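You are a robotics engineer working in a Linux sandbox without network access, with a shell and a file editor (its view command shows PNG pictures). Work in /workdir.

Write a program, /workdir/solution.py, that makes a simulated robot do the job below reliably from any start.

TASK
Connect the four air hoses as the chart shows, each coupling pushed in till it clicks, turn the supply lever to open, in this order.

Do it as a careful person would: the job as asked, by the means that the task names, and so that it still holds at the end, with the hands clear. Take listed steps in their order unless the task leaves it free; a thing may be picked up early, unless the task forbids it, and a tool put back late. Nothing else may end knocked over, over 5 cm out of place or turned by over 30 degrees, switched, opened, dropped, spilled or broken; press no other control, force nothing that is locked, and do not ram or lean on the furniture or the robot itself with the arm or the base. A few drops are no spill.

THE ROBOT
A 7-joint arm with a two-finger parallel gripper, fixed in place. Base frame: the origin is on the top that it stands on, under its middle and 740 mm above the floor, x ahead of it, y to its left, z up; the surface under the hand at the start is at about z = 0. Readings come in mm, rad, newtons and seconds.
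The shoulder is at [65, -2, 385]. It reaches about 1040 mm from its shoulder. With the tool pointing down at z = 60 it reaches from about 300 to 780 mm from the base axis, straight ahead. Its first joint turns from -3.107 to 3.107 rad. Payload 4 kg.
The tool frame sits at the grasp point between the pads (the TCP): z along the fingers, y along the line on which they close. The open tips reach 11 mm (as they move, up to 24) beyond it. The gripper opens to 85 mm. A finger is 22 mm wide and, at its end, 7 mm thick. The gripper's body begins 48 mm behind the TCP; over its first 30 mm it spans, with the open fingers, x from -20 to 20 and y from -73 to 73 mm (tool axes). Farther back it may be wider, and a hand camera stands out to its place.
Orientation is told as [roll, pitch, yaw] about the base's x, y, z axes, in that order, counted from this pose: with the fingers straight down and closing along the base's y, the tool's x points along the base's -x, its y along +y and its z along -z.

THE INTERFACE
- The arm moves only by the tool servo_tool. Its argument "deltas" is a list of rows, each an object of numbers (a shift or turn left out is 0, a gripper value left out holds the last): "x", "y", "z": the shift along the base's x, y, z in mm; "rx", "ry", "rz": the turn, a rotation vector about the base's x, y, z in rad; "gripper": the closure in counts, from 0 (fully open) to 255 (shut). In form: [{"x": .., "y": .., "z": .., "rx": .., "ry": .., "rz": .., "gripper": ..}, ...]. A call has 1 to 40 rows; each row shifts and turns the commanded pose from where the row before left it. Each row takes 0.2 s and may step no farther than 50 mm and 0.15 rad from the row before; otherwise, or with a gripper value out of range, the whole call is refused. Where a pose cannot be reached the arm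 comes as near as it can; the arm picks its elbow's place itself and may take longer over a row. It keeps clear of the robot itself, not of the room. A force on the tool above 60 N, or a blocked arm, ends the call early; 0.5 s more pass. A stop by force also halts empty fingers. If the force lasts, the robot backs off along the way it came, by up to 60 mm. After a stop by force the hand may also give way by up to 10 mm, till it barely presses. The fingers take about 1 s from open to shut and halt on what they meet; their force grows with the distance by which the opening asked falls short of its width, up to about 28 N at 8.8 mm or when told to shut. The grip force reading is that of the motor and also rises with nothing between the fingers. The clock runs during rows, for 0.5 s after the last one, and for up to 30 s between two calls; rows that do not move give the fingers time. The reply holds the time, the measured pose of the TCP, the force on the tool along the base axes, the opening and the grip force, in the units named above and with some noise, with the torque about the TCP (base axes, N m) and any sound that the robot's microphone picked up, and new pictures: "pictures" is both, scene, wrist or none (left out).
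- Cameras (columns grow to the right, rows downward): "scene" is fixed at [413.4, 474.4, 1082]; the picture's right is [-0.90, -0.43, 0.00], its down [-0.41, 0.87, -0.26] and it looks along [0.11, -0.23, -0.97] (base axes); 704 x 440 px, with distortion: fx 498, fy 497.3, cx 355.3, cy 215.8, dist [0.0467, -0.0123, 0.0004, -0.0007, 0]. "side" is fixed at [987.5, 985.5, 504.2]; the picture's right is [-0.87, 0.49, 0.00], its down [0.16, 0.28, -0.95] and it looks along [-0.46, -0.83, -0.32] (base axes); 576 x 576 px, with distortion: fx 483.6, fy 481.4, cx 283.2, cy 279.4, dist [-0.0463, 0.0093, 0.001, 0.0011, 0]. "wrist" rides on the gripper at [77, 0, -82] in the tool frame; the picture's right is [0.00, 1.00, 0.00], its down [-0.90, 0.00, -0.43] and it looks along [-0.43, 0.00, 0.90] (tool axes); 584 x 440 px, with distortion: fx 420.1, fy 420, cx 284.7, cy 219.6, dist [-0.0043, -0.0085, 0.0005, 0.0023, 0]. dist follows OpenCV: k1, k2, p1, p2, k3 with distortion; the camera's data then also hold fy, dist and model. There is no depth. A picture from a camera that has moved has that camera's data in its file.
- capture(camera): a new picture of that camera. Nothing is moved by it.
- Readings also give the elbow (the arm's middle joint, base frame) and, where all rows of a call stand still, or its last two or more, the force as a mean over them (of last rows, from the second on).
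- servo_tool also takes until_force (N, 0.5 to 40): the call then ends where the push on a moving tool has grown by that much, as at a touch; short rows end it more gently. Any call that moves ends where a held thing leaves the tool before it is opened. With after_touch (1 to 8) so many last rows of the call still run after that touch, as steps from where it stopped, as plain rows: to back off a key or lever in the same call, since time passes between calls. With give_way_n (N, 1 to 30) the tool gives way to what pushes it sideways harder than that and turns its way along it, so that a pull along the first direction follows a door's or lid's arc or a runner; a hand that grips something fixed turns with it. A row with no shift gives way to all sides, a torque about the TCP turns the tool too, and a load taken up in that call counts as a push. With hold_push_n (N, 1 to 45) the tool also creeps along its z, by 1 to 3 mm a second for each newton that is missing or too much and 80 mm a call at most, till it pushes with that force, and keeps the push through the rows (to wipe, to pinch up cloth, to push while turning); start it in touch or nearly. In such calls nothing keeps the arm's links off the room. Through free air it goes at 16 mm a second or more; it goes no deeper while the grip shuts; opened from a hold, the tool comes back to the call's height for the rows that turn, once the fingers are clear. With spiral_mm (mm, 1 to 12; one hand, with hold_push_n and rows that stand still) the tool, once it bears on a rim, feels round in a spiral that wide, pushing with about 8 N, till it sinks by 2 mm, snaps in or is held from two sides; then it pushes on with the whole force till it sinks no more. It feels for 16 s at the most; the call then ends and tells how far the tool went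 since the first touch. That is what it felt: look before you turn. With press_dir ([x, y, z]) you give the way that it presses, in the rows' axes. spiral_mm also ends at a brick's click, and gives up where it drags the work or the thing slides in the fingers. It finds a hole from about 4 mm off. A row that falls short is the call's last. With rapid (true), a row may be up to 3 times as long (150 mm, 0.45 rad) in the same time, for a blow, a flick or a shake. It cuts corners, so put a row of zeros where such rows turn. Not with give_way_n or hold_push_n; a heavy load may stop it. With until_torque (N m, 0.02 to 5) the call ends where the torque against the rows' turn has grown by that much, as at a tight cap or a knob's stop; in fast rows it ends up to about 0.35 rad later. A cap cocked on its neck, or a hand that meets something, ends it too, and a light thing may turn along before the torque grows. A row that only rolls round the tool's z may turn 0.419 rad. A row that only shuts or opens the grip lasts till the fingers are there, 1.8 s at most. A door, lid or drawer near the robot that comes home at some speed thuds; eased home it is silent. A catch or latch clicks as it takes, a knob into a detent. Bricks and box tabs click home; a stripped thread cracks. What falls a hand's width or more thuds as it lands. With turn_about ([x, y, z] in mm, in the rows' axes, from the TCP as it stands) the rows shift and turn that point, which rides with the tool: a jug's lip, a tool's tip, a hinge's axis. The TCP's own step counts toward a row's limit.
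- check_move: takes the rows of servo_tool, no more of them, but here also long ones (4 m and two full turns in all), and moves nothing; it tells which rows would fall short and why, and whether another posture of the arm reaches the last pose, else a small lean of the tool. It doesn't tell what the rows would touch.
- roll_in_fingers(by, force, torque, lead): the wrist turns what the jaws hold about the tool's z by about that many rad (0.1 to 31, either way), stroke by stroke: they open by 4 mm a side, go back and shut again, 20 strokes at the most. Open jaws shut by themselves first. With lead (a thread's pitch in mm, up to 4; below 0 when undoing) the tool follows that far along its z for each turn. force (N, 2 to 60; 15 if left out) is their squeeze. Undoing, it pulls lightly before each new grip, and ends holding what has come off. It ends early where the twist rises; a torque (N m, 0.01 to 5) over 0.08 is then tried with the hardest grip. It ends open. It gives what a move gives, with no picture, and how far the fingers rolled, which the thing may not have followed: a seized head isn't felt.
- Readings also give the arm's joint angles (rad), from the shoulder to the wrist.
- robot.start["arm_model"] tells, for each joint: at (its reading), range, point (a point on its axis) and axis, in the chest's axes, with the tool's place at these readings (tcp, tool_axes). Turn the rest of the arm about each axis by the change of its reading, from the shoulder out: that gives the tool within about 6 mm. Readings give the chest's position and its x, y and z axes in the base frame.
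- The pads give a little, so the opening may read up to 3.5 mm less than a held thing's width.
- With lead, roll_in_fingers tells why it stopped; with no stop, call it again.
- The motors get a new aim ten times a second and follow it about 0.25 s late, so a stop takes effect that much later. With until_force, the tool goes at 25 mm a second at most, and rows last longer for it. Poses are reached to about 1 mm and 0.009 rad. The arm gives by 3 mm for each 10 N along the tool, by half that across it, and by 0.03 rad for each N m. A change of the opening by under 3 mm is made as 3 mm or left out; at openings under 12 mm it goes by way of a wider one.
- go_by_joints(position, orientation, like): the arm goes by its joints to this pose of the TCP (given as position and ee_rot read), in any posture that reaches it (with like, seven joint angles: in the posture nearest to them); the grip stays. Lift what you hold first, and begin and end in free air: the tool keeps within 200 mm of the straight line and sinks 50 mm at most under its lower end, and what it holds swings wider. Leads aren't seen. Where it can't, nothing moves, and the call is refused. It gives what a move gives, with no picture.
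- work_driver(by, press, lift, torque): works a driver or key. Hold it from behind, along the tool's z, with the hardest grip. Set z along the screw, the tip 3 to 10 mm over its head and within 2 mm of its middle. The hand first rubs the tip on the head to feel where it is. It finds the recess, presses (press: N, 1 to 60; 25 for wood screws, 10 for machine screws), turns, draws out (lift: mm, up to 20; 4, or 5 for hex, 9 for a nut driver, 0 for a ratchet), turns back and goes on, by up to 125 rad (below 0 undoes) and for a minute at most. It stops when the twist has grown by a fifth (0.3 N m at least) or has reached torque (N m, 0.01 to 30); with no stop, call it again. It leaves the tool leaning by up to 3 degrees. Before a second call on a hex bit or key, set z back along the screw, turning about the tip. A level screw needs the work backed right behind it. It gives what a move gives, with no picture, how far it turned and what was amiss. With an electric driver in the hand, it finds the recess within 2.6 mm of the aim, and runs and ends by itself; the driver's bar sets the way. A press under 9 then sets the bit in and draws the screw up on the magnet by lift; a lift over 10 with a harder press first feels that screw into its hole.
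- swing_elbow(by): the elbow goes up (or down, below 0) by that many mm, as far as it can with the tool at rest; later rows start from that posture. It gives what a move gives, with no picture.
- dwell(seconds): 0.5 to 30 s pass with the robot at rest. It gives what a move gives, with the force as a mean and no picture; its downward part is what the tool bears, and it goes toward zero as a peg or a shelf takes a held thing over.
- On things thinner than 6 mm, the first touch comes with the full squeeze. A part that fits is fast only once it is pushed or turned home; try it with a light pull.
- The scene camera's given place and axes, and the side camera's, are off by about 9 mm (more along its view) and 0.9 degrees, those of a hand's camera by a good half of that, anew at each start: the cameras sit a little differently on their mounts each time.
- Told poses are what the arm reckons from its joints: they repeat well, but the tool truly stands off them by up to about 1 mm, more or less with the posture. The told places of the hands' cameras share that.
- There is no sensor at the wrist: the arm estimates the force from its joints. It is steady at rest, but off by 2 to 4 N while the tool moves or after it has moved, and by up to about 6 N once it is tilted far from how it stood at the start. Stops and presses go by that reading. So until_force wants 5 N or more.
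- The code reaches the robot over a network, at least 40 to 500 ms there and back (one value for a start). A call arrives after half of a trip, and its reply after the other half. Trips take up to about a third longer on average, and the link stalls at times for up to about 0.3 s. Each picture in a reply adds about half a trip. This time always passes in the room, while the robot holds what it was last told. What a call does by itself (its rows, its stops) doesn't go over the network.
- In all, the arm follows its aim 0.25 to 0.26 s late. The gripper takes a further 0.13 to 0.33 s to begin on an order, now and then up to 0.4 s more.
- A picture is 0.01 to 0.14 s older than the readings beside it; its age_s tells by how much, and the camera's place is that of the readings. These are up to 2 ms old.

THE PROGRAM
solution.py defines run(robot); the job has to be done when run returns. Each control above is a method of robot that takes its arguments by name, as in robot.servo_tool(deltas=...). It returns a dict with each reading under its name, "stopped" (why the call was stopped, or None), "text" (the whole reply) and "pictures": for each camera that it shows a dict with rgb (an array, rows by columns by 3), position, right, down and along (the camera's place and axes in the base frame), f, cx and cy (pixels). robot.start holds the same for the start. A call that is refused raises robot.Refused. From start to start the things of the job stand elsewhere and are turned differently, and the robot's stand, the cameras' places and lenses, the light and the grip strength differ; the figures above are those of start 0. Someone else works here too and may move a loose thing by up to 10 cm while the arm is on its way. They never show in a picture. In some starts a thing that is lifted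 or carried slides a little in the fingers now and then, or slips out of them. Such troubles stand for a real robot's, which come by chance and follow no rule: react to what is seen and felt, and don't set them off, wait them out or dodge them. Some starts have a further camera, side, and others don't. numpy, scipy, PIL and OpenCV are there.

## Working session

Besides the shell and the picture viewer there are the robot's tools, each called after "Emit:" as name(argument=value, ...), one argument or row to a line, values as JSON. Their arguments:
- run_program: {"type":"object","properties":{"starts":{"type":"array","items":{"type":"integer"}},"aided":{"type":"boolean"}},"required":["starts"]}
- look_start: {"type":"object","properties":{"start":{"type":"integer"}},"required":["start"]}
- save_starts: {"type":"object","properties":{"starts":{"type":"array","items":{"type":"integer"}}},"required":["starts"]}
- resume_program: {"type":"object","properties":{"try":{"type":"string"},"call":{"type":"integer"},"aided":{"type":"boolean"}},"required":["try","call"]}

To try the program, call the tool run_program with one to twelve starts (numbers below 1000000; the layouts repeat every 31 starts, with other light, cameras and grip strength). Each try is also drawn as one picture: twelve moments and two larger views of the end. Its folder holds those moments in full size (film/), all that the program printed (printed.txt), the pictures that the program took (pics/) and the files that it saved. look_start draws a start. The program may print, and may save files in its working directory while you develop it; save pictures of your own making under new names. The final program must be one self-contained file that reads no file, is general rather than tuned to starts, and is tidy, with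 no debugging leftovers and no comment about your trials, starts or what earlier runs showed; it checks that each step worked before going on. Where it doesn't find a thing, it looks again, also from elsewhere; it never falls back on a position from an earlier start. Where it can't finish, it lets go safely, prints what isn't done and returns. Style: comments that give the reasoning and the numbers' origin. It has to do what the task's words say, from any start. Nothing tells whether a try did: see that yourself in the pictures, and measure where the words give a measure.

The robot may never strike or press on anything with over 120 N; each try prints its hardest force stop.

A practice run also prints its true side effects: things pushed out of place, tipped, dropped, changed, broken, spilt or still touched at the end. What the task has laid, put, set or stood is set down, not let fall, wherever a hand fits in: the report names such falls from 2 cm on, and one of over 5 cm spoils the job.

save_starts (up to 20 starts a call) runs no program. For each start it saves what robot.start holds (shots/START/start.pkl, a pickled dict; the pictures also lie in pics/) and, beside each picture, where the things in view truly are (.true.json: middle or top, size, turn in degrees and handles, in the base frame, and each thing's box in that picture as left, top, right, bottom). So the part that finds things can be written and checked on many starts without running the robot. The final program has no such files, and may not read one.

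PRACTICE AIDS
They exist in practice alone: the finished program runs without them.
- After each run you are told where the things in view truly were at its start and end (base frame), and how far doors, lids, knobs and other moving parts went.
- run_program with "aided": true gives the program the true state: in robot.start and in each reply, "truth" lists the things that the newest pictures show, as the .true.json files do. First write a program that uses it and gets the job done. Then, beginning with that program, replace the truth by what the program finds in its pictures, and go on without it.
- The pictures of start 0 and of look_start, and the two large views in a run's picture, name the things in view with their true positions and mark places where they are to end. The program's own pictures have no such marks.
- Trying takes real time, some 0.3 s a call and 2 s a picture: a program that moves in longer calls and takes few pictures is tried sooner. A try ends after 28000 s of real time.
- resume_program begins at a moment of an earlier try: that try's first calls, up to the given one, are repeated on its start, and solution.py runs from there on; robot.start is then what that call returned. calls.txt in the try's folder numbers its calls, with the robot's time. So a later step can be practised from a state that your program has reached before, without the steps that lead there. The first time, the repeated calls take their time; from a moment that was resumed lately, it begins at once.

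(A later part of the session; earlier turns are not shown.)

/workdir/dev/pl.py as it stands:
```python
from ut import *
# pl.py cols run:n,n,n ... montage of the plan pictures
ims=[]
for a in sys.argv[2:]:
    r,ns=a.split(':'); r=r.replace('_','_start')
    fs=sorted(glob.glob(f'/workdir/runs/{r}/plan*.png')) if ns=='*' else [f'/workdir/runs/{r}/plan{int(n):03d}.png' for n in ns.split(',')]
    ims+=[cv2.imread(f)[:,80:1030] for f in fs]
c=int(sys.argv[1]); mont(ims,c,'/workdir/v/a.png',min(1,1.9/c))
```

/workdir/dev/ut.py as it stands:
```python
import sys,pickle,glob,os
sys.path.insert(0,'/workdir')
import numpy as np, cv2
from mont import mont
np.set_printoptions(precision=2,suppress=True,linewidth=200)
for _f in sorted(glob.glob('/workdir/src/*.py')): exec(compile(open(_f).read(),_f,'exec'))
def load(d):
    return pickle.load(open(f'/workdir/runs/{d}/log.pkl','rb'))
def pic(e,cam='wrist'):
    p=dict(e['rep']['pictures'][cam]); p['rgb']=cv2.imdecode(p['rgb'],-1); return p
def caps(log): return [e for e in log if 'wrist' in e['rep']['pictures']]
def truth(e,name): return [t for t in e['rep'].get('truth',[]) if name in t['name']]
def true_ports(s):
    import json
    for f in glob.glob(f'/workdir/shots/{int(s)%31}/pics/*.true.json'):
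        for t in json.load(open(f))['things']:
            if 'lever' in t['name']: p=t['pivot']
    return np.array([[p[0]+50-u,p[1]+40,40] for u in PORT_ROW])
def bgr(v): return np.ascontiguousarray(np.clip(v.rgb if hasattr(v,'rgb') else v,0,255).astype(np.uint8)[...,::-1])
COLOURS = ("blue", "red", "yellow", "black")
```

View /workdir/v/a.png

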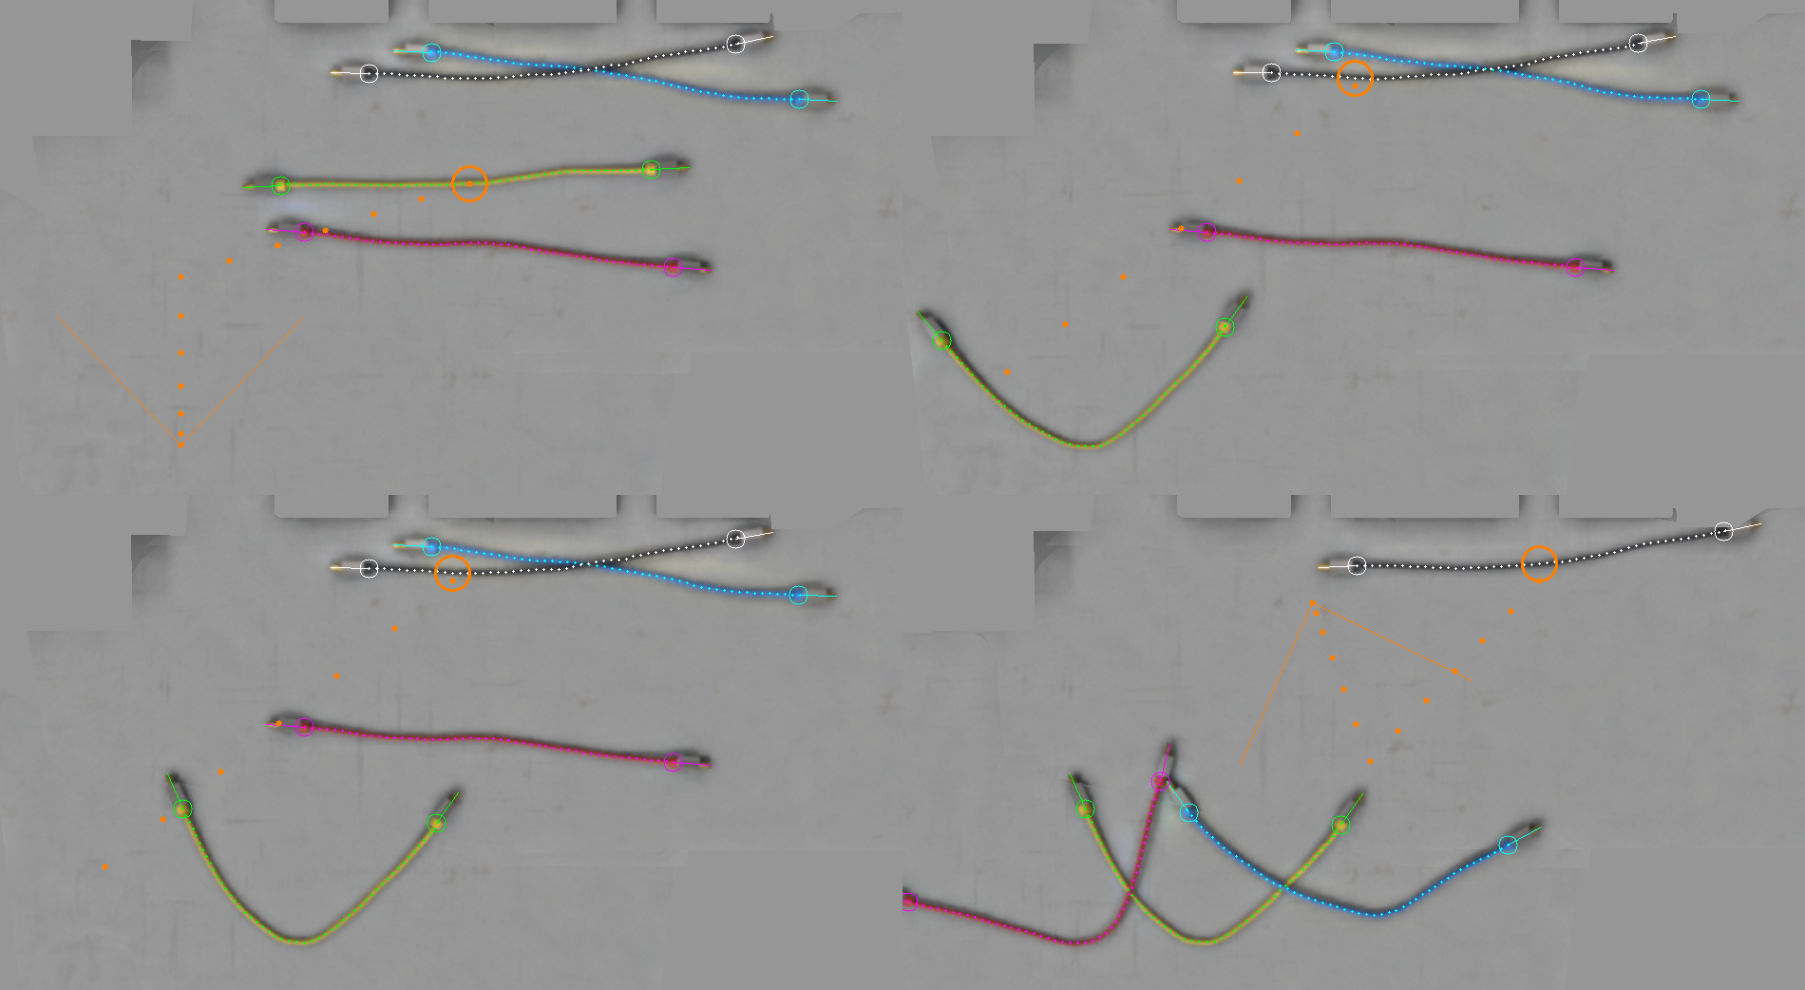

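Emit:
run_program(
  starts=[256,24,25,53,46,28,132,1,13,10,39,55],
)

```text
start 256: the program ran to its end; ended at 679 s after 417 calls; force stops 0; side effects: none; picture: runs/028_start256/film.png
truly, at the start (base frame, mm): blue air hose middle [414.0, 300.0, 3.0]; blue hose coupling middle [624.0, 267.0, 7.0], turned -99.0 degrees; blue hose coupling middle [205.0, 338.0, 7.0], turned -101.0 degrees; black air hose middle [487.0, 220.0, 3.0]; black hose coupling middle [699.0, 234.0, 7.0], turned -86.0 degrees; black hose coupling middle [275.0, 202.0, 7.0], turned -86.0 degrees; red air hose middle [518.0, 379.0, 3.0]; red hose coupling middle [730.0, 402.0, 7.0], turned -84.0 degrees; red hose coupling middle [307.0, 361.0, 7.0], turned -84.0 degrees; yellow air hose middle [569.0, 304.0, 3.0]; yellow hose coupling middle [780.0, 285.0, 7.0], turned -94.0 degrees; yellow hose coupling middle [357.0, 324.0, 7.0], turned -98.0 degrees; supply lever middle [471.0, 120.0, 108.0], turned to 0.0 degrees (shut 0.0, open 90.0)
truly, at the end (base frame, mm): blue air hose middle [617.0, 279.0, 21.0]; blue hose coupling middle [557.0, 170.0, 40.0], turned -179.0 degrees; blue hose coupling middle [680.0, 170.0, 40.0], turned 0.0 degrees; black air hose middle [599.0, 265.0, 20.0]; black hose coupling middle [720.0, 170.0, 40.0], turned -179.0 degrees; black hose coupling middle [481.0, 170.0, 40.0], turned -1.0 degrees; red air hose middle [420.0, 271.0, 21.0]; red hose coupling middle [519.0, 170.0, 40.0], turned -180.0 degrees; red hose coupling middle [320.0, 170.0, 40.0], turned -1.0 degrees; yellow air hose middle [360.0, 274.0, 22.0]; yellow hose coupling middle [280.0, 170.0, 40.0], turned 180.0 degrees; yellow hose coupling middle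 [443.0, 170.0, 40.0], turned -2.0 degrees; supply lever middle [450.0, 141.0, 108.0], turned to 90.0 degrees (shut 0.0, open 90.0)
truly, parts that move: supply lever turns from 0 (shut) to 90 (open) degrees: 0 at the start, 0 to 90 on the way, 90 at the end
All four hoses are connected as the chart shows, and the supply is open.
real 956 cpu 23

start 24: the program ran to its end; ended at 668 s after 453 calls; force stops 0; side effects: none; picture: runs/028_start24/film.png
truly, at the start (base frame, mm): blue air hose middle [370.0, 291.0, 3.0]; blue hose coupling middle [581.0, 274.0, 7.0], turned -95.0 degrees; blue hose coupling middle [158.0, 312.0, 7.0], turned -95.0 degrees; black air hose middle [541.0, 190.0, 5.0]; black hose coupling middle [750.0, 225.0, 7.0], turned -82.0 degrees; black hose coupling middle [335.0, 138.0, 7.0], turned -76.0 degrees; red air hose middle [496.0, 337.0, 3.0]; red hose coupling middle [708.0, 357.0, 7.0], turned -85.0 degrees; red hose coupling middle [284.0, 321.0, 7.0], turned -85.0 degrees; yellow air hose middle [394.0, 179.0, 3.0]; yellow hose coupling middle [602.0, 141.0, 7.0], turned -99.0 degrees; yellow hose coupling middle [185.0, 181.0, 7.0], turned -80.0 degrees; supply lever middle [471.0, 70.0, 108.0], turned to 0.0 degrees (shut 0.0, open 90.0)
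truly, at the end (base frame, mm): blue air hose middle [621.0, 226.0, 24.0]; blue hose coupling middle [557.0, 120.0, 40.0], turned 1.0 degrees; blue hose coupling middle [680.0, 119.0, 40.0], turned 180.0 degrees; black air hose middle [600.0, 212.0, 23.0]; black hose coupling middle [481.0, 119.0, 40.0], turned -179.0 degrees; black hose coupling middle [720.0, 119.0, 40.0], turned 179.0 degrees; red air hose middle [417.0, 221.0, 22.0]; red hose coupling middle [519.0, 120.0, 40.0], turned -179.0 degrees; red hose coupling middle [320.0, 119.0, 40.0], turned 0.0 degrees; yellow air hose middle [364.0, 224.0, 22.0]; yellow hose coupling middle [443.0, 120.0, 40.0], turned 1.0 degrees; yellow hose coupling middle [280.0, 119.0, 40.0], turned -180.0 degrees; supply lever middle [450.0, 91.0, 108.0], turned to 90.0 degrees (shut 0.0, open 90.0)
truly, parts that move: supply lever turns from 0 (shut) to 90 (open) degrees: 0 at the start, 0 to 90 on the way, 90 at the end
All four hoses are connected as the chart shows, and the supply is open.
real 972 cpu 28

start 25: the program ran to its end; ended at 804 s after 440 calls; force stops 0; side effects: none; picture: runs/028_start25/film.png
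truly, at the start (base frame, mm): blue air hose middle [396.0, 269.0, 3.0]; blue hose coupling middle [605.0, 308.0, 7.0], turned -80.0 degrees; blue hose coupling middle [187.0, 234.0, 7.0], turned -80.0 degrees; black air hose middle [420.0, 171.0, 3.0]; black hose coupling middle [632.0, 172.0, 7.0], turned -89.0 degrees; black hose coupling middle [208.0, 166.0, 7.0], turned -89.0 degrees; red air hose middle [478.0, 353.0, 3.0]; red hose coupling middle [689.0, 322.0, 7.0], turned -99.0 degrees; red hose coupling middle [269.0, 387.0, 7.0], turned -99.0 degrees; yellow air hose middle [583.0, 241.0, 3.0]; yellow hose coupling middle [796.0, 248.0, 7.0], turned -88.0 degrees; yellow hose coupling middle [371.0, 230.0, 7.0], turned -88.0 degrees; supply lever middle [471.0, 70.0, 108.0], turned to 0.0 degrees (shut 0.0, open 90.0)
truly, at the end (base frame, mm): blue air hose middle [565.0, 204.0, 31.0]; blue hose coupling middle [680.0, 119.0, 40.0], turned 1.0 degrees; blue hose coupling middle [556.0, 120.0, 40.0], turned -178.0 degrees; black air hose middle [600.0, 215.0, 19.0]; black hose coupling middle [720.0, 119.0, 40.0], turned -178.0 degrees; black hose coupling middle [481.0, 119.0, 40.0], turned 0.0 degrees; red air hose middle [447.0, 209.0, 30.0]; red hose coupling middle [519.0, 120.0, 40.0], turned -179.0 degrees; red hose coupling middle [320.0, 119.0, 40.0], turned -1.0 degrees; yellow air hose middle [411.0, 203.0, 28.0]; yellow hose coupling middle [281.0, 120.0, 40.0], turned 178.0 degrees; yellow hose coupling middle [443.0, 120.0, 40.0], turned -1.0 degrees; supply lever middle [450.0, 91.0, 108.0], turned to 90.0 degrees (shut 0.0, open 90.0)
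truly, parts that move: supply lever turns from 0 (shut) to 90 (open) degrees: 0 at the start, 0 to 90 on the way, 90 at the end
All four hoses are connected as the chart shows, and the supply is open.
real 1129 cpu 22

start 53: the program ran to its end; ended at 702 s after 397 calls; force stops 0; side effects: none; picture: runs/028_start53/film.png
truly, at the start (base frame, mm): blue air hose middle [543.0, 43.0, 5.0]; blue hose coupling middle [750.0, 93.0, 7.0], turned -81.0 degrees; blue hose coupling middle [335.0, 5.0, 7.0], turned -85.0 degrees; black air hose middle [494.0, 53.0, 3.0]; black hose coupling middle [701.0, 13.0, 7.0], turned -99.0 degrees; black hose coupling middle [284.0, 62.0, 7.0], turned -84.0 degrees; red air hose middle [344.0, 203.0, 3.0]; red hose coupling middle [549.0, 262.0, 7.0], turned -75.0 degrees; red hose coupling middle [139.0, 149.0, 7.0], turned -75.0 degrees; yellow air hose middle [359.0, 90.0, 3.0]; yellow hose coupling middle [571.0, 100.0, 7.0], turned -91.0 degrees; yellow hose coupling middle [148.0, 68.0, 7.0], turned -86.0 degrees; supply lever middle [421.0, -80.0, 108.0], turned to 0.0 degrees (shut 0.0, open 90.0)
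truly, at the end (base frame, mm): blue air hose middle [567.0, 78.0, 22.0]; blue hose coupling middle [630.0, -30.0, 40.0], turned 180.0 degrees; blue hose coupling middle [507.0, -30.0, 40.0], turned 180.0 degrees; black air hose middle [549.0, 65.0, 20.0]; black hose coupling middle [670.0, -30.0, 40.0], turned -179.0 degrees; black hose coupling middle [431.0, -30.0, 40.0], turned 0.0 degrees; red air hose middle [368.0, 71.0, 26.0]; red hose coupling middle [469.0, -30.0, 40.0], turned -179.0 degrees; red hose coupling middle [270.0, -30.0, 40.0], turned -1.0 degrees; yellow air hose middle [309.0, 76.0, 21.0]; yellow hose coupling middle [393.0, -30.0, 40.0], turned 179.0 degrees; yellow hose coupling middle [230.0, -30.0, 40.0], turned 0.0 degrees; supply lever middle [400.0, -59.0, 108.0], turned to 90.0 degrees (shut 0.0, open 90.0); piping chart middle [813.0, -187.0, 133.0], turned -172.0 degrees
truly, parts that move: supply lever turns from 0 (shut) to 90 (open) degrees: 0 at the start, 0 to 90 on the way, 90 at the end
All four hoses are connected as the chart shows, and the supply is open.
real 996 cpu 20

start 46: the program ran to its end; ended at 798 s after 452 calls; force stops 0; side effects: none; picture: runs/028_start46/film.png
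truly, at the start (base frame, mm): blue air hose middle [391.0, 196.0, 3.0]; blue hose coupling middle [600.0, 234.0, 7.0], turned -82.0 degrees; blue hose coupling middle [182.0, 157.0, 7.0], turned -79.0 degrees; black air hose middle [596.0, 114.0, 3.0]; black hose coupling middle [803.0, 161.0, 7.0], turned -77.0 degrees; black hose coupling middle [389.0, 62.0, 7.0], turned -77.0 degrees; red air hose middle [562.0, 255.0, 3.0]; red hose coupling middle [774.0, 244.0, 7.0], turned -94.0 degrees; red hose coupling middle [349.0, 265.0, 7.0], turned -93.0 degrees; yellow air hose middle [497.0, 163.0, 3.0]; yellow hose coupling middle [706.0, 203.0, 7.0], turned -79.0 degrees; yellow hose coupling middle [289.0, 120.0, 7.0], turned -79.0 degrees; supply lever middle [471.0, 20.0, 108.0], turned to 0.0 degrees (shut 0.0, open 90.0)
truly, at the end (base frame, mm): blue air hose middle [621.0, 179.0, 24.0]; blue hose coupling middle [680.0, 70.0, 40.0], turned 0.0 degrees; blue hose coupling middle [557.0, 70.0, 40.0], turned 180.0 degrees; black air hose middle [600.0, 166.0, 22.0]; black hose coupling middle [720.0, 70.0, 40.0], turned 180.0 degrees; black hose coupling middle [481.0, 70.0, 40.0], turned -180.0 degrees; red air hose middle [421.0, 173.0, 27.0]; red hose coupling middle [519.0, 70.0, 40.0], turned 1.0 degrees; red hose coupling middle [320.0, 70.0, 40.0], turned -180.0 degrees; yellow air hose middle [361.0, 176.0, 22.0]; yellow hose coupling middle [443.0, 70.0, 40.0], turned -180.0 degrees; yellow hose coupling middle [280.0, 70.0, 40.0], turned 0.0 degrees; supply lever middle [450.0, 41.0, 108.0], turned to 90.0 degrees (shut 0.0, open 90.0)
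truly, parts that move: supply lever turns from 0 (shut) to 90 (open) degrees: 0 at the start, 0 to 90 on the way, 90 at the end
All four hoses are connected as the chart shows, and the supply is open.
real 1087 cpu 25

start 28: the program ran to its end; ended at 704 s after 458 calls; force stops 0; side effects: none; picture: runs/028_start28/film.png
truly, at the start (base frame, mm): blue air hose middle [395.0, 122.0, 3.0]; blue hose coupling middle [607.0, 124.0, 7.0], turned -90.0 degrees; blue hose coupling middle [182.0, 124.0, 7.0], turned -90.0 degrees; black air hose middle [590.0, 91.0, 3.0]; black hose coupling middle [801.0, 116.0, 7.0], turned -83.0 degrees; black hose coupling middle [380.0, 62.0, 7.0], turned -83.0 degrees; red air hose middle [475.0, 255.0, 3.0]; red hose coupling middle [687.0, 269.0, 7.0], turned -87.0 degrees; red hose coupling middle [263.0, 244.0, 7.0], turned -87.0 degrees; yellow air hose middle [434.0, 193.0, 3.0]; yellow hose coupling middle [646.0, 179.0, 7.0], turned -93.0 degrees; yellow hose coupling middle [222.0, 203.0, 7.0], turned -93.0 degrees; supply lever middle [471.0, 20.0, 108.0], turned to 0.0 degrees (shut 0.0, open 90.0)
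truly, at the end (base frame, mm): blue air hose middle [622.0, 176.0, 25.0]; blue hose coupling middle [557.0, 69.0, 40.0], turned 0.0 degrees; blue hose coupling middle [680.0, 69.0, 40.0], turned -178.0 degrees; black air hose middle [600.0, 164.0, 23.0]; black hose coupling middle [481.0, 69.0, 40.0], turned -179.0 degrees; black hose coupling middle [720.0, 69.0, 40.0], turned 1.0 degrees; red air hose middle [420.0, 173.0, 27.0]; red hose coupling middle [519.0, 69.0, 40.0], turned 1.0 degrees; red hose coupling middle [320.0, 70.0, 40.0], turned -180.0 degrees; yellow air hose middle [360.0, 176.0, 21.0]; yellow hose coupling middle [443.0, 69.0, 40.0], turned -179.0 degrees; yellow hose coupling middle [280.0, 69.0, 40.0], turned 0.0 degrees; supply lever middle [450.0, 41.0, 108.0], turned to 90.0 degrees (shut 0.0, open 90.0)
truly, parts that move: supply lever turns from 0 (shut) to 90 (open) degrees: 0 at the start, 0 to 90 on the way, 90 at the end
All four hoses are connected as the chart shows, and the supply is open.
real 981 cpu 28

start 132: the program ran to its end; ended at 596 s after 404 calls; force stops 0; side effects: none; picture: runs/028_start132/film.png
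truly, at the start (base frame, mm): blue air hose middle [414.0, 300.0, 3.0]; blue hose coupling middle [624.0, 267.0, 7.0], turned -99.0 degrees; blue hose coupling middle [205.0, 338.0, 7.0], turned -101.0 degrees; black air hose middle [487.0, 220.0, 3.0]; black hose coupling middle [699.0, 234.0, 7.0], turned -86.0 degrees; black hose coupling middle [276.0, 202.0, 7.0], turned -86.0 degrees; red air hose middle [518.0, 379.0, 3.0]; red hose coupling middle [730.0, 401.0, 7.0], turned -84.0 degrees; red hose coupling middle [307.0, 360.0, 7.0], turned -84.0 degrees; yellow air hose middle [569.0, 304.0, 3.0]; yellow hose coupling middle [780.0, 285.0, 7.0], turned -94.0 degrees; yellow hose coupling middle [357.0, 324.0, 7.0], turned -98.0 degrees; supply lever middle [471.0, 120.0, 108.0], turned to 0.0 degrees (shut 0.0, open 90.0)
truly, at the end (base frame, mm): blue air hose middle [617.0, 279.0, 21.0]; blue hose coupling middle [557.0, 169.0, 40.0], turned -180.0 degrees; blue hose coupling middle [680.0, 169.0, 40.0], turned 0.0 degrees; black air hose middle [599.0, 265.0, 21.0]; black hose coupling middle [720.0, 169.0, 40.0], turned -179.0 degrees; black hose coupling middle [481.0, 169.0, 40.0], turned 0.0 degrees; red air hose middle [418.0, 272.0, 27.0]; red hose coupling middle [519.0, 169.0, 40.0], turned -180.0 degrees; red hose coupling middle [320.0, 169.0, 40.0], turned 0.0 degrees; yellow air hose middle [360.0, 272.0, 21.0]; yellow hose coupling middle [280.0, 170.0, 40.0], turned -179.0 degrees; yellow hose coupling middle [443.0, 169.0, 40.0], turned 0.0 degrees; supply lever middle [450.0, 141.0, 108.0], turned to 90.0 degrees (shut 0.0, open 90.0)
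truly, parts that move: supply lever turns from 0 (shut) to 90 (open) degrees: 0 at the start, 0 to 90 on the way, 90 at the end
All four hoses are connected as the chart shows, and the supply is open.
real 877 cpu 20

start 1: the program ran to its end; ended at 694 s after 455 calls; force stops 0; side effects: none; picture: runs/028_start1/film.png
truly, at the start (base frame, mm): blue air hose middle [647.0, 168.0, 3.0]; blue hose coupling middle [858.0, 195.0, 7.0], turned -87.0 degrees; blue hose coupling middle [436.0, 143.0, 7.0], turned -87.0 degrees; black air hose middle [582.0, 160.0, 5.0]; black hose coupling middle [792.0, 133.0, 7.0], turned -101.0 degrees; black hose coupling middle [370.0, 166.0, 7.0], turned -89.0 degrees; red air hose middle [515.0, 350.0, 3.0]; red hose coupling middle [726.0, 372.0, 7.0], turned -85.0 degrees; red hose coupling middle [303.0, 332.0, 7.0], turned -85.0 degrees; yellow air hose middle [491.0, 277.0, 3.0]; yellow hose coupling middle [703.0, 267.0, 7.0], turned -92.0 degrees; yellow hose coupling middle [278.0, 284.0, 7.0], turned -92.0 degrees; supply lever middle [521.0, 70.0, 108.0], turned to 0.0 degrees (shut 0.0, open 90.0)
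truly, at the end (base frame, mm): blue air hose middle [667.0, 227.0, 20.0]; blue hose coupling middle [730.0, 119.0, 40.0], turned -180.0 degrees; blue hose coupling middle [607.0, 119.0, 40.0], turned 0.0 degrees; black air hose middle [649.0, 216.0, 27.0]; black hose coupling middle [531.0, 119.0, 40.0], turned -180.0 degrees; black hose coupling middle [770.0, 119.0, 40.0], turned -180.0 degrees; red air hose middle [469.0, 221.0, 24.0]; red hose coupling middle [569.0, 119.0, 40.0], turned 180.0 degrees; red hose coupling middle [370.0, 119.0, 40.0], turned 0.0 degrees; yellow air hose middle [413.0, 224.0, 24.0]; yellow hose coupling middle [330.0, 119.0, 40.0], turned -180.0 degrees; yellow hose coupling middle [493.0, 119.0, 40.0], turned -1.0 degrees; supply lever middle [500.0, 91.0, 108.0], turned to 90.0 degrees (shut 0.0, open 90.0)
truly, parts that move: supply lever turns from 0 (shut) to 90 (open) degrees: 0 at the start, 0 to 90 on the way, 90 at the end
All four hoses are connected as the chart shows, and the supply is open.
real 1033 cpu 32

start 13: the program ran to its end; ended at 613 s after 415 calls; force stops 0; side effects: none; picture: runs/028_start13/film.png
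truly, at the start (base frame, mm): blue air hose middle [490.0, 280.0, 5.0]; blue hose coupling middle [701.0, 294.0, 7.0], turned -89.0 degrees; blue hose coupling middle [285.0, 232.0, 7.0], turned -68.0 degrees; black air hose middle [402.0, 165.0, 3.0]; black hose coupling middle [612.0, 197.0, 7.0], turned -81.0 degrees; black hose coupling middle [192.0, 130.0, 7.0], turned -81.0 degrees; red air hose middle [363.0, 373.0, 3.0]; red hose coupling middle [575.0, 382.0, 7.0], turned -88.0 degrees; red hose coupling middle [150.0, 367.0, 7.0], turned -88.0 degrees; yellow air hose middle [333.0, 280.0, 3.0]; yellow hose coupling middle [543.0, 246.0, 7.0], turned -98.0 degrees; yellow hose coupling middle [123.0, 309.0, 7.0], turned -96.0 degrees; supply lever middle [371.0, 70.0, 108.0], turned to 0.0 degrees (shut 0.0, open 90.0)
truly, at the end (base frame, mm): blue air hose middle [516.0, 229.0, 22.0]; blue hose coupling middle [457.0, 119.0, 40.0], turned 180.0 degrees; blue hose coupling middle [580.0, 119.0, 40.0], turned 0.0 degrees; black air hose middle [499.0, 215.0, 20.0]; black hose coupling middle [620.0, 119.0, 40.0], turned -179.0 degrees; black hose coupling middle [381.0, 119.0, 40.0], turned 0.0 degrees; red air hose middle [318.0, 221.0, 21.0]; red hose coupling middle [419.0, 119.0, 40.0], turned -180.0 degrees; red hose coupling middle [220.0, 120.0, 40.0], turned 0.0 degrees; yellow air hose middle [265.0, 223.0, 23.0]; yellow hose coupling middle [180.0, 120.0, 40.0], turned -180.0 degrees; yellow hose coupling middle [343.0, 120.0, 40.0], turned -2.0 degrees; supply lever middle [350.0, 91.0, 108.0], turned to 90.0 degrees (shut 0.0, open 90.0); piping chart middle [765.0, -35.0, 133.0], turned -171.0 degrees
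truly, parts that move: supply lever turns from 0 (shut) to 90 (open) degrees: 0 at the start, 0 to 90 on the way, 90 at the end
All four hoses are connected as the chart shows, and the supply is open.
real 898 cpu 26

start 10: the program ran to its end; ended at 653 s after 425 calls; force stops 0; side effects: none; picture: runs/028_start10/film.png
truly, at the start (base frame, mm): blue air hose middle [522.0, 230.0, 3.0]; blue hose coupling middle [726.0, 288.0, 7.0], turned -74.0 degrees; blue hose coupling middle [317.0, 172.0, 7.0], turned -69.0 degrees; black air hose middle [739.0, 151.0, 3.0]; black hose coupling middle [941.0, 86.0, 7.0], turned -107.0 degrees; black hose coupling middle [537.0, 217.0, 7.0], turned -106.0 degrees; red air hose middle [554.0, 357.0, 3.0]; red hose coupling middle [765.0, 376.0, 7.0], turned -85.0 degrees; red hose coupling middle [342.0, 341.0, 7.0], turned -85.0 degrees; yellow air hose middle [595.0, 163.0, 4.0]; yellow hose coupling middle [808.0, 166.0, 7.0], turned -89.0 degrees; yellow hose coupling middle [384.0, 182.0, 8.0], turned 73.0 degrees; supply lever middle [571.0, 70.0, 108.0], turned to 0.0 degrees (shut 0.0, open 90.0)
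truly, at the end (base frame, mm): blue air hose middle [719.0, 226.0, 25.0]; blue hose coupling middle [657.0, 119.0, 40.0], turned -180.0 degrees; blue hose coupling middle [780.0, 119.0, 40.0], turned -180.0 degrees; black air hose middle [695.0, 213.0, 20.0]; black hose coupling middle [820.0, 119.0, 40.0], turned -180.0 degrees; black hose coupling middle [581.0, 119.0, 40.0], turned 2.0 degrees; red air hose middle [518.0, 222.0, 24.0]; red hose coupling middle [619.0, 119.0, 40.0], turned -179.0 degrees; red hose coupling middle [420.0, 119.0, 40.0], turned -1.0 degrees; yellow air hose middle [460.0, 225.0, 22.0]; yellow hose coupling middle [380.0, 120.0, 40.0], turned -180.0 degrees; yellow hose coupling middle [543.0, 120.0, 40.0], turned -179.0 degrees; supply lever middle [550.0, 91.0, 108.0], turned to 90.0 degrees (shut 0.0, open 90.0)
truly, parts that move: supply lever turns from 0 (shut) to 90 (open) degrees: 0 at the start, 0 to 90 on the way, 90 at the end
All four hoses are connected as the chart shows, and the supply is open.
real 926 cpu 29

start 39: the program ran to its end; ended at 759 s after 517 calls; force stops 0; side effects: none; picture: runs/028_start39/film.png
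truly, at the start (base frame, mm): blue air hose middle [414.0, 300.0, 3.0]; blue hose coupling middle [624.0, 267.0, 7.0], turned -99.0 degrees; blue hose coupling middle [205.0, 338.0, 7.0], turned -101.0 degrees; black air hose middle [487.0, 220.0, 3.0]; black hose coupling middle [699.0, 234.0, 7.0], turned -86.0 degrees; black hose coupling middle [276.0, 202.0, 7.0], turned -86.0 degrees; red air hose middle [518.0, 379.0, 3.0]; red hose coupling middle [730.0, 401.0, 7.0], turned -84.0 degrees; red hose coupling middle [307.0, 360.0, 7.0], turned -84.0 degrees; yellow air hose middle [569.0, 304.0, 3.0]; yellow hose coupling middle [780.0, 285.0, 7.0], turned -94.0 degrees; yellow hose coupling middle [357.0, 324.0, 7.0], turned -98.0 degrees; supply lever middle [471.0, 120.0, 108.0], turned to 0.0 degrees (shut 0.0, open 90.0)
truly, at the end (base frame, mm): blue air hose middle [620.0, 279.0, 25.0]; blue hose coupling middle [680.0, 169.0, 40.0], turned 1.0 degrees; blue hose coupling middle [557.0, 169.0, 40.0], turned -180.0 degrees; black air hose middle [600.0, 265.0, 20.0]; black hose coupling middle [720.0, 169.0, 40.0], turned -180.0 degrees; black hose coupling middle [481.0, 169.0, 40.0], turned -1.0 degrees; red air hose middle [419.0, 270.0, 21.0]; red hose coupling middle [519.0, 169.0, 40.0], turned 179.0 degrees; red hose coupling middle [320.0, 170.0, 40.0], turned -1.0 degrees; yellow air hose middle [363.0, 273.0, 21.0]; yellow hose coupling middle [280.0, 170.0, 40.0], turned -178.0 degrees; yellow hose coupling middle [443.0, 169.0, 40.0], turned 0.0 degrees; supply lever middle [450.0, 141.0, 108.0], turned to 90.0 degrees (shut 0.0, open 90.0)
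truly, parts that move: supply lever turns from 0 (shut) to 90 (open) degrees: 0 at the start, 0 to 90 on the way, 90 at the end
All four hoses are connected as the chart shows, and the supply is open.
real 1054 cpu 33

start 55: the program ran to its end; ended at 873 s after 510 calls; force stops 0; side effects: none; picture: runs/028_start55/film.png
truly, at the start (base frame, mm): blue air hose middle [370.0, 291.0, 3.0]; blue hose coupling middle [581.0, 274.0, 7.0], turned -95.0 degrees; blue hose coupling middle [158.0, 312.0, 7.0], turned -95.0 degrees; black air hose middle [541.0, 190.0, 5.0]; black hose coupling middle [750.0, 225.0, 7.0], turned -82.0 degrees; black hose coupling middle [335.0, 138.0, 7.0], turned -76.0 degrees; red air hose middle [496.0, 337.0, 3.0]; red hose coupling middle [707.0, 357.0, 7.0], turned -85.0 degrees; red hose coupling middle [284.0, 321.0, 7.0], turned -85.0 degrees; yellow air hose middle [394.0, 179.0, 3.0]; yellow hose coupling middle [602.0, 141.0, 7.0], turned -99.0 degrees; yellow hose coupling middle [185.0, 182.0, 7.0], turned -80.0 degrees; supply lever middle [471.0, 70.0, 108.0], turned to 0.0 degrees (shut 0.0, open 90.0)
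truly, at the end (base frame, mm): blue air hose middle [625.0, 225.0, 25.0]; blue hose coupling middle [557.0, 120.0, 40.0], turned 1.0 degrees; blue hose coupling middle [680.0, 120.0, 40.0], turned -179.0 degrees; black air hose middle [603.0, 212.0, 24.0]; black hose coupling middle [481.0, 120.0, 40.0], turned 180.0 degrees; black hose coupling middle [720.0, 120.0, 40.0], turned 179.0 degrees; red air hose middle [417.0, 222.0, 23.0]; red hose coupling middle [519.0, 120.0, 40.0], turned -179.0 degrees; red hose coupling middle [320.0, 120.0, 40.0], turned 1.0 degrees; yellow air hose middle [364.0, 224.0, 24.0]; yellow hose coupling middle [443.0, 120.0, 40.0], turned -2.0 degrees; yellow hose coupling middle [280.0, 120.0, 40.0], turned -180.0 degrees; supply lever middle [450.0, 91.0, 108.0], turned to 90.0 degrees (shut 0.0, open 90.0)
truly, parts that move: supply lever turns from 0 (shut) to 90 (open) degrees: 0 at the start, 0 to 90 on the way, 90 at the end
All four hoses are connected as the chart shows, and the supply is open.
real 1151 cpu 33
```

```bash
cd /workdir/dev; python sm.py 028; cat sm.py
```

```text
1 | 41:Y~ 64:K~ 95:B1 135:B2 176:K~ 206:K4 251:K0 295:R6 335:R3 377:Y7 404:Y5
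10 | 38:B~ 62:Y~ 86:K4 121:K~ 141:K~ 164:Y7 197:Y5 237:K0 275:R6 310:R3 343:B2 374:B1
13 | 43:B~ 69:Y~ 96:K0 136:K4 170:R6 205:R3 240:Y7 272:Y5 !miss !miss 323:B2 359:B1
24 | 42:B~ 69:K~ 96:Y~ 124:Y7 161:Y5 197:R6 233:R3 268:K4 304:K0 !miss !miss !miss !miss 364:B2 400:B1
25 | 58:B~ 83:Y~ 109:K0 148:K4 186:R3 224:Y5 256:R~ 277:B2 !miss 312:Y7 344:R6 !miss 381:B1 !miss
28 | 41:B~ 69:R~ 92:Y~ 116:K~ !conf 128:K~ !conf 138:K~ 166:Y5 199:Y7 231:K4 260:K0 !miss 298:R6 329:R3 364:B2 399:B1 !miss
39 | 42:Y~ 79:B~ 113:K0 157:K4 202:R6 !miss !miss 256:R3 302:B1 !carry <the held thing left t@311> 331:B1 !miss 378:B2 421:Y7 !miss !miss !miss !sway !sway !sway !sway 469:Y5
46 | 41:B~ 65:Y~ 87:K~ 112:K4 !sway 145:K0 179:Y7 208:Y5 240:R~ 261:R6 !carry <the held thing left t@269> 278:B1 309:B~ 332:B2 !miss 371:R6 401:R3 !miss
53 | 44:Y~ 69:B~ 94:K4 132:K0 160:R~ 185:R3 218:B1 251:B2 285:Y5 316:Y7 350:R6
55 | 42:B~ 66:K~ 94:Y~ 121:Y7 160:Y5 199:R6 239:R3 <reach@241> !conf 258:R~ 287:R3 !miss 332:K4 371:K0 414:B2 452:B1 !miss
132 | 46:Y~ 71:B~ 93:K0 128:K4 157:Y7 186:Y~ 203:Y5 241:R6 270:R3 305:B2 340:B1 !miss !miss
256 | 42:Y~ 70:B~ 96:K0 135:K4 168:R6 204:R3 241:Y7 !miss !miss !miss !miss !miss 296:Y5 332:B2 366:B1
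from t6 import *
import re
# summary of each run of a batch
for d in sorted(glob.glob(f'/workdir/runs/{sys.argv[1]}_start*'),key=lambda d:int(d.split('start')[1])):
    s=d.split('start')[1]; out=[]
    if not os.path.exists(d+'/log.pkl'): print(s,'no log'); continue
    log=load(os.path.basename(d)); ev=[]
    for l in (open(d+'/notes.txt') if os.path.exists(d+'/notes.txt') else []):
        if not l.split()[0].isdigit(): continue
        n=int(l.split()[0])
        if 'PLAN' in l:
            m=re.search(r"-> \('(\w+)', (\w+)\)",l)
            ev.append((n,f"{n}:"+({'blue':'B','red':'R','yellow':'Y','black':'K'}[m[1]]+m[2].replace('None','~') if m else 'none')))
        elif 'take failed' in l: ev.append((n,'!take'))
        elif 'carry failed' in l: ev.append((n,'!carry'))
        elif 'unconfirmed' in l: ev.append((n,'!conf'))
        elif 'miss' in l: ev.append((n,'!miss'))
        elif 'sway' in l: ev.append((n,'!sway'))
        elif 'jam' in l: ev.append((n,'!jam'))
        elif 'check' in l and ('None' in l or float(l.split()[-1])>29): ev.append((n,'!chk'+'='.join(l.split()[-2:])))
    for e in log:
        r=e['rep']
        if r.get('heard') and r['heard']!='snap': ev.append((e['n'],f"<{r['heard']}@{e['n']}>"))
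        if r.get('stopped') and 'lay_down' not in e['stack']: ev.append((e['n'],f"<{r['stopped'].split(':',1)[-1][1:22]}@{e['n']}>"))
        elif 'out of reach' in r['text'] and e['name']!='swing_elbow': ev.append((e['n'],f"<reach@{e['n']}>"))
    print(s,'|',' '.join(x for _,x in sorted(ev,key=lambda x:x[0])))
```

View /workdir/runs/028_start25/film.png

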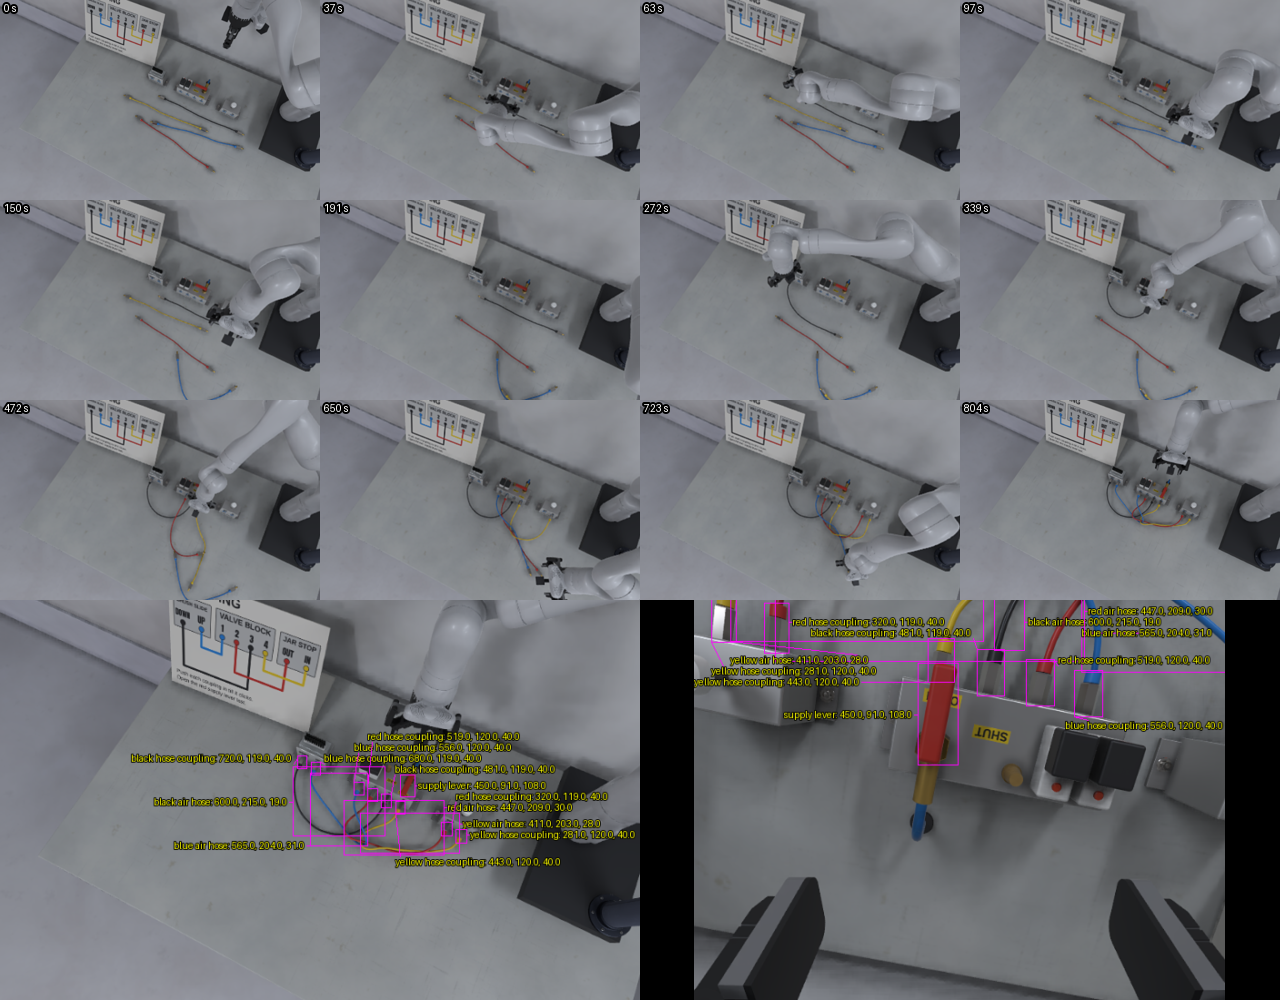

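```bash
cd /workdir/dev; grep PLAN ../runs/028_start25/notes.txt | cut -c1-150; grep PLAN ../runs/028_start53/notes.txt | cut -c1-150; python pl.py 3 028_25:186,224,256,277,312 028_53:160,185,218,285
```

```text
58 113.1 PLAN [('blu', None, 606), ('red', None, 1505), ('yel', None, 606), ('bla', None, 606)] -> ('blue', None)
83 161.0 PLAN [('blu', None, 1510), ('red', None, 1513), ('yel', None, 626), ('bla', None, 626)] -> ('yellow', None)
109 218.8 PLAN [('blu', None, 2559), ('red', None, 1516), ('yel', None, 1528), ('bla', 0, 343)] -> ('black', 0)
148 294.1 PLAN [('blu', 1, 1235), ('red', 3, 308), ('yel', 5, 352), ('bla', 4, 4)] -> ('black', 4)
186 361.6 PLAN [('blu', 1, 1236), ('red', 3, 308), ('yel', 5, 352)] -> ('red', 3)
224 430.9 PLAN [('blu', 2, 1236), ('red', 6, 908), ('yel', 5, 352)] -> ('yellow', 5)
256 486.8 PLAN [('blu', 2, 315), ('red', None, 8), ('yel', 7, 11)] -> ('red', None)
277 532.0 PLAN [('blu', 2, 334), ('red', 6, 909), ('yel', 7, 911)] -> ('blue', 2)
312 589.8 PLAN [('blu', None, 917), ('red', None, 914), ('yel', 7, 910)] -> ('yellow', 7)
344 645.6 PLAN [('blu', None, 1199), ('red', 6, 908)] -> ('red', 6)
381 709.0 PLAN [('blu', 1, 944)] -> ('blue', 1)
44 76.0 PLAN [('blu', None, 627), ('red', None, 1507), ('yel', None, 607), ('bla', None, 1507)] -> ('yellow', None)
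69 125.6 PLAN [('blu', None, 642), ('red', None, 1509), ('yel', None, 1513), ('bla', None, 1522)] -> ('blue', None)
94 171.9 PLAN [('blu', None, 1526), ('red', None, 1517), ('yel', None, 1531), ('bla', 4, 370)] -> ('black', 4)
132 237.7 PLAN [('blu', None, 318), ('red', None, 317), ('yel', 5, 364), ('bla', 0, 0)] -> ('black', 0)
160 282.6 PLAN [('blu', None, 317), ('red', None, 314), ('yel', 5, 364)] -> ('red', None)
185 345.9 PLAN [('blu', 1, 352), ('red', 3, 309), ('yel', None, 1517)] -> ('red', 3)
218 401.7 PLAN [('blu', 1, 352), ('red', 6, 910), ('yel', 5, 362)] -> ('blue', 1)
251 454.8 PLAN [('blu', 2, 10), ('red', 6, 910), ('yel', 7, 330)] -> ('blue', 2)
285 509.8 PLAN [('red', 6, 910), ('yel', 5, 319)] -> ('yellow', 5)
316 564.8 PLAN [('red', 6, 910), ('yel', 7, 15)] -> ('yellow', 7)
350 622.7 PLAN [('red', 6, 910)] -> ('red', 6)
```

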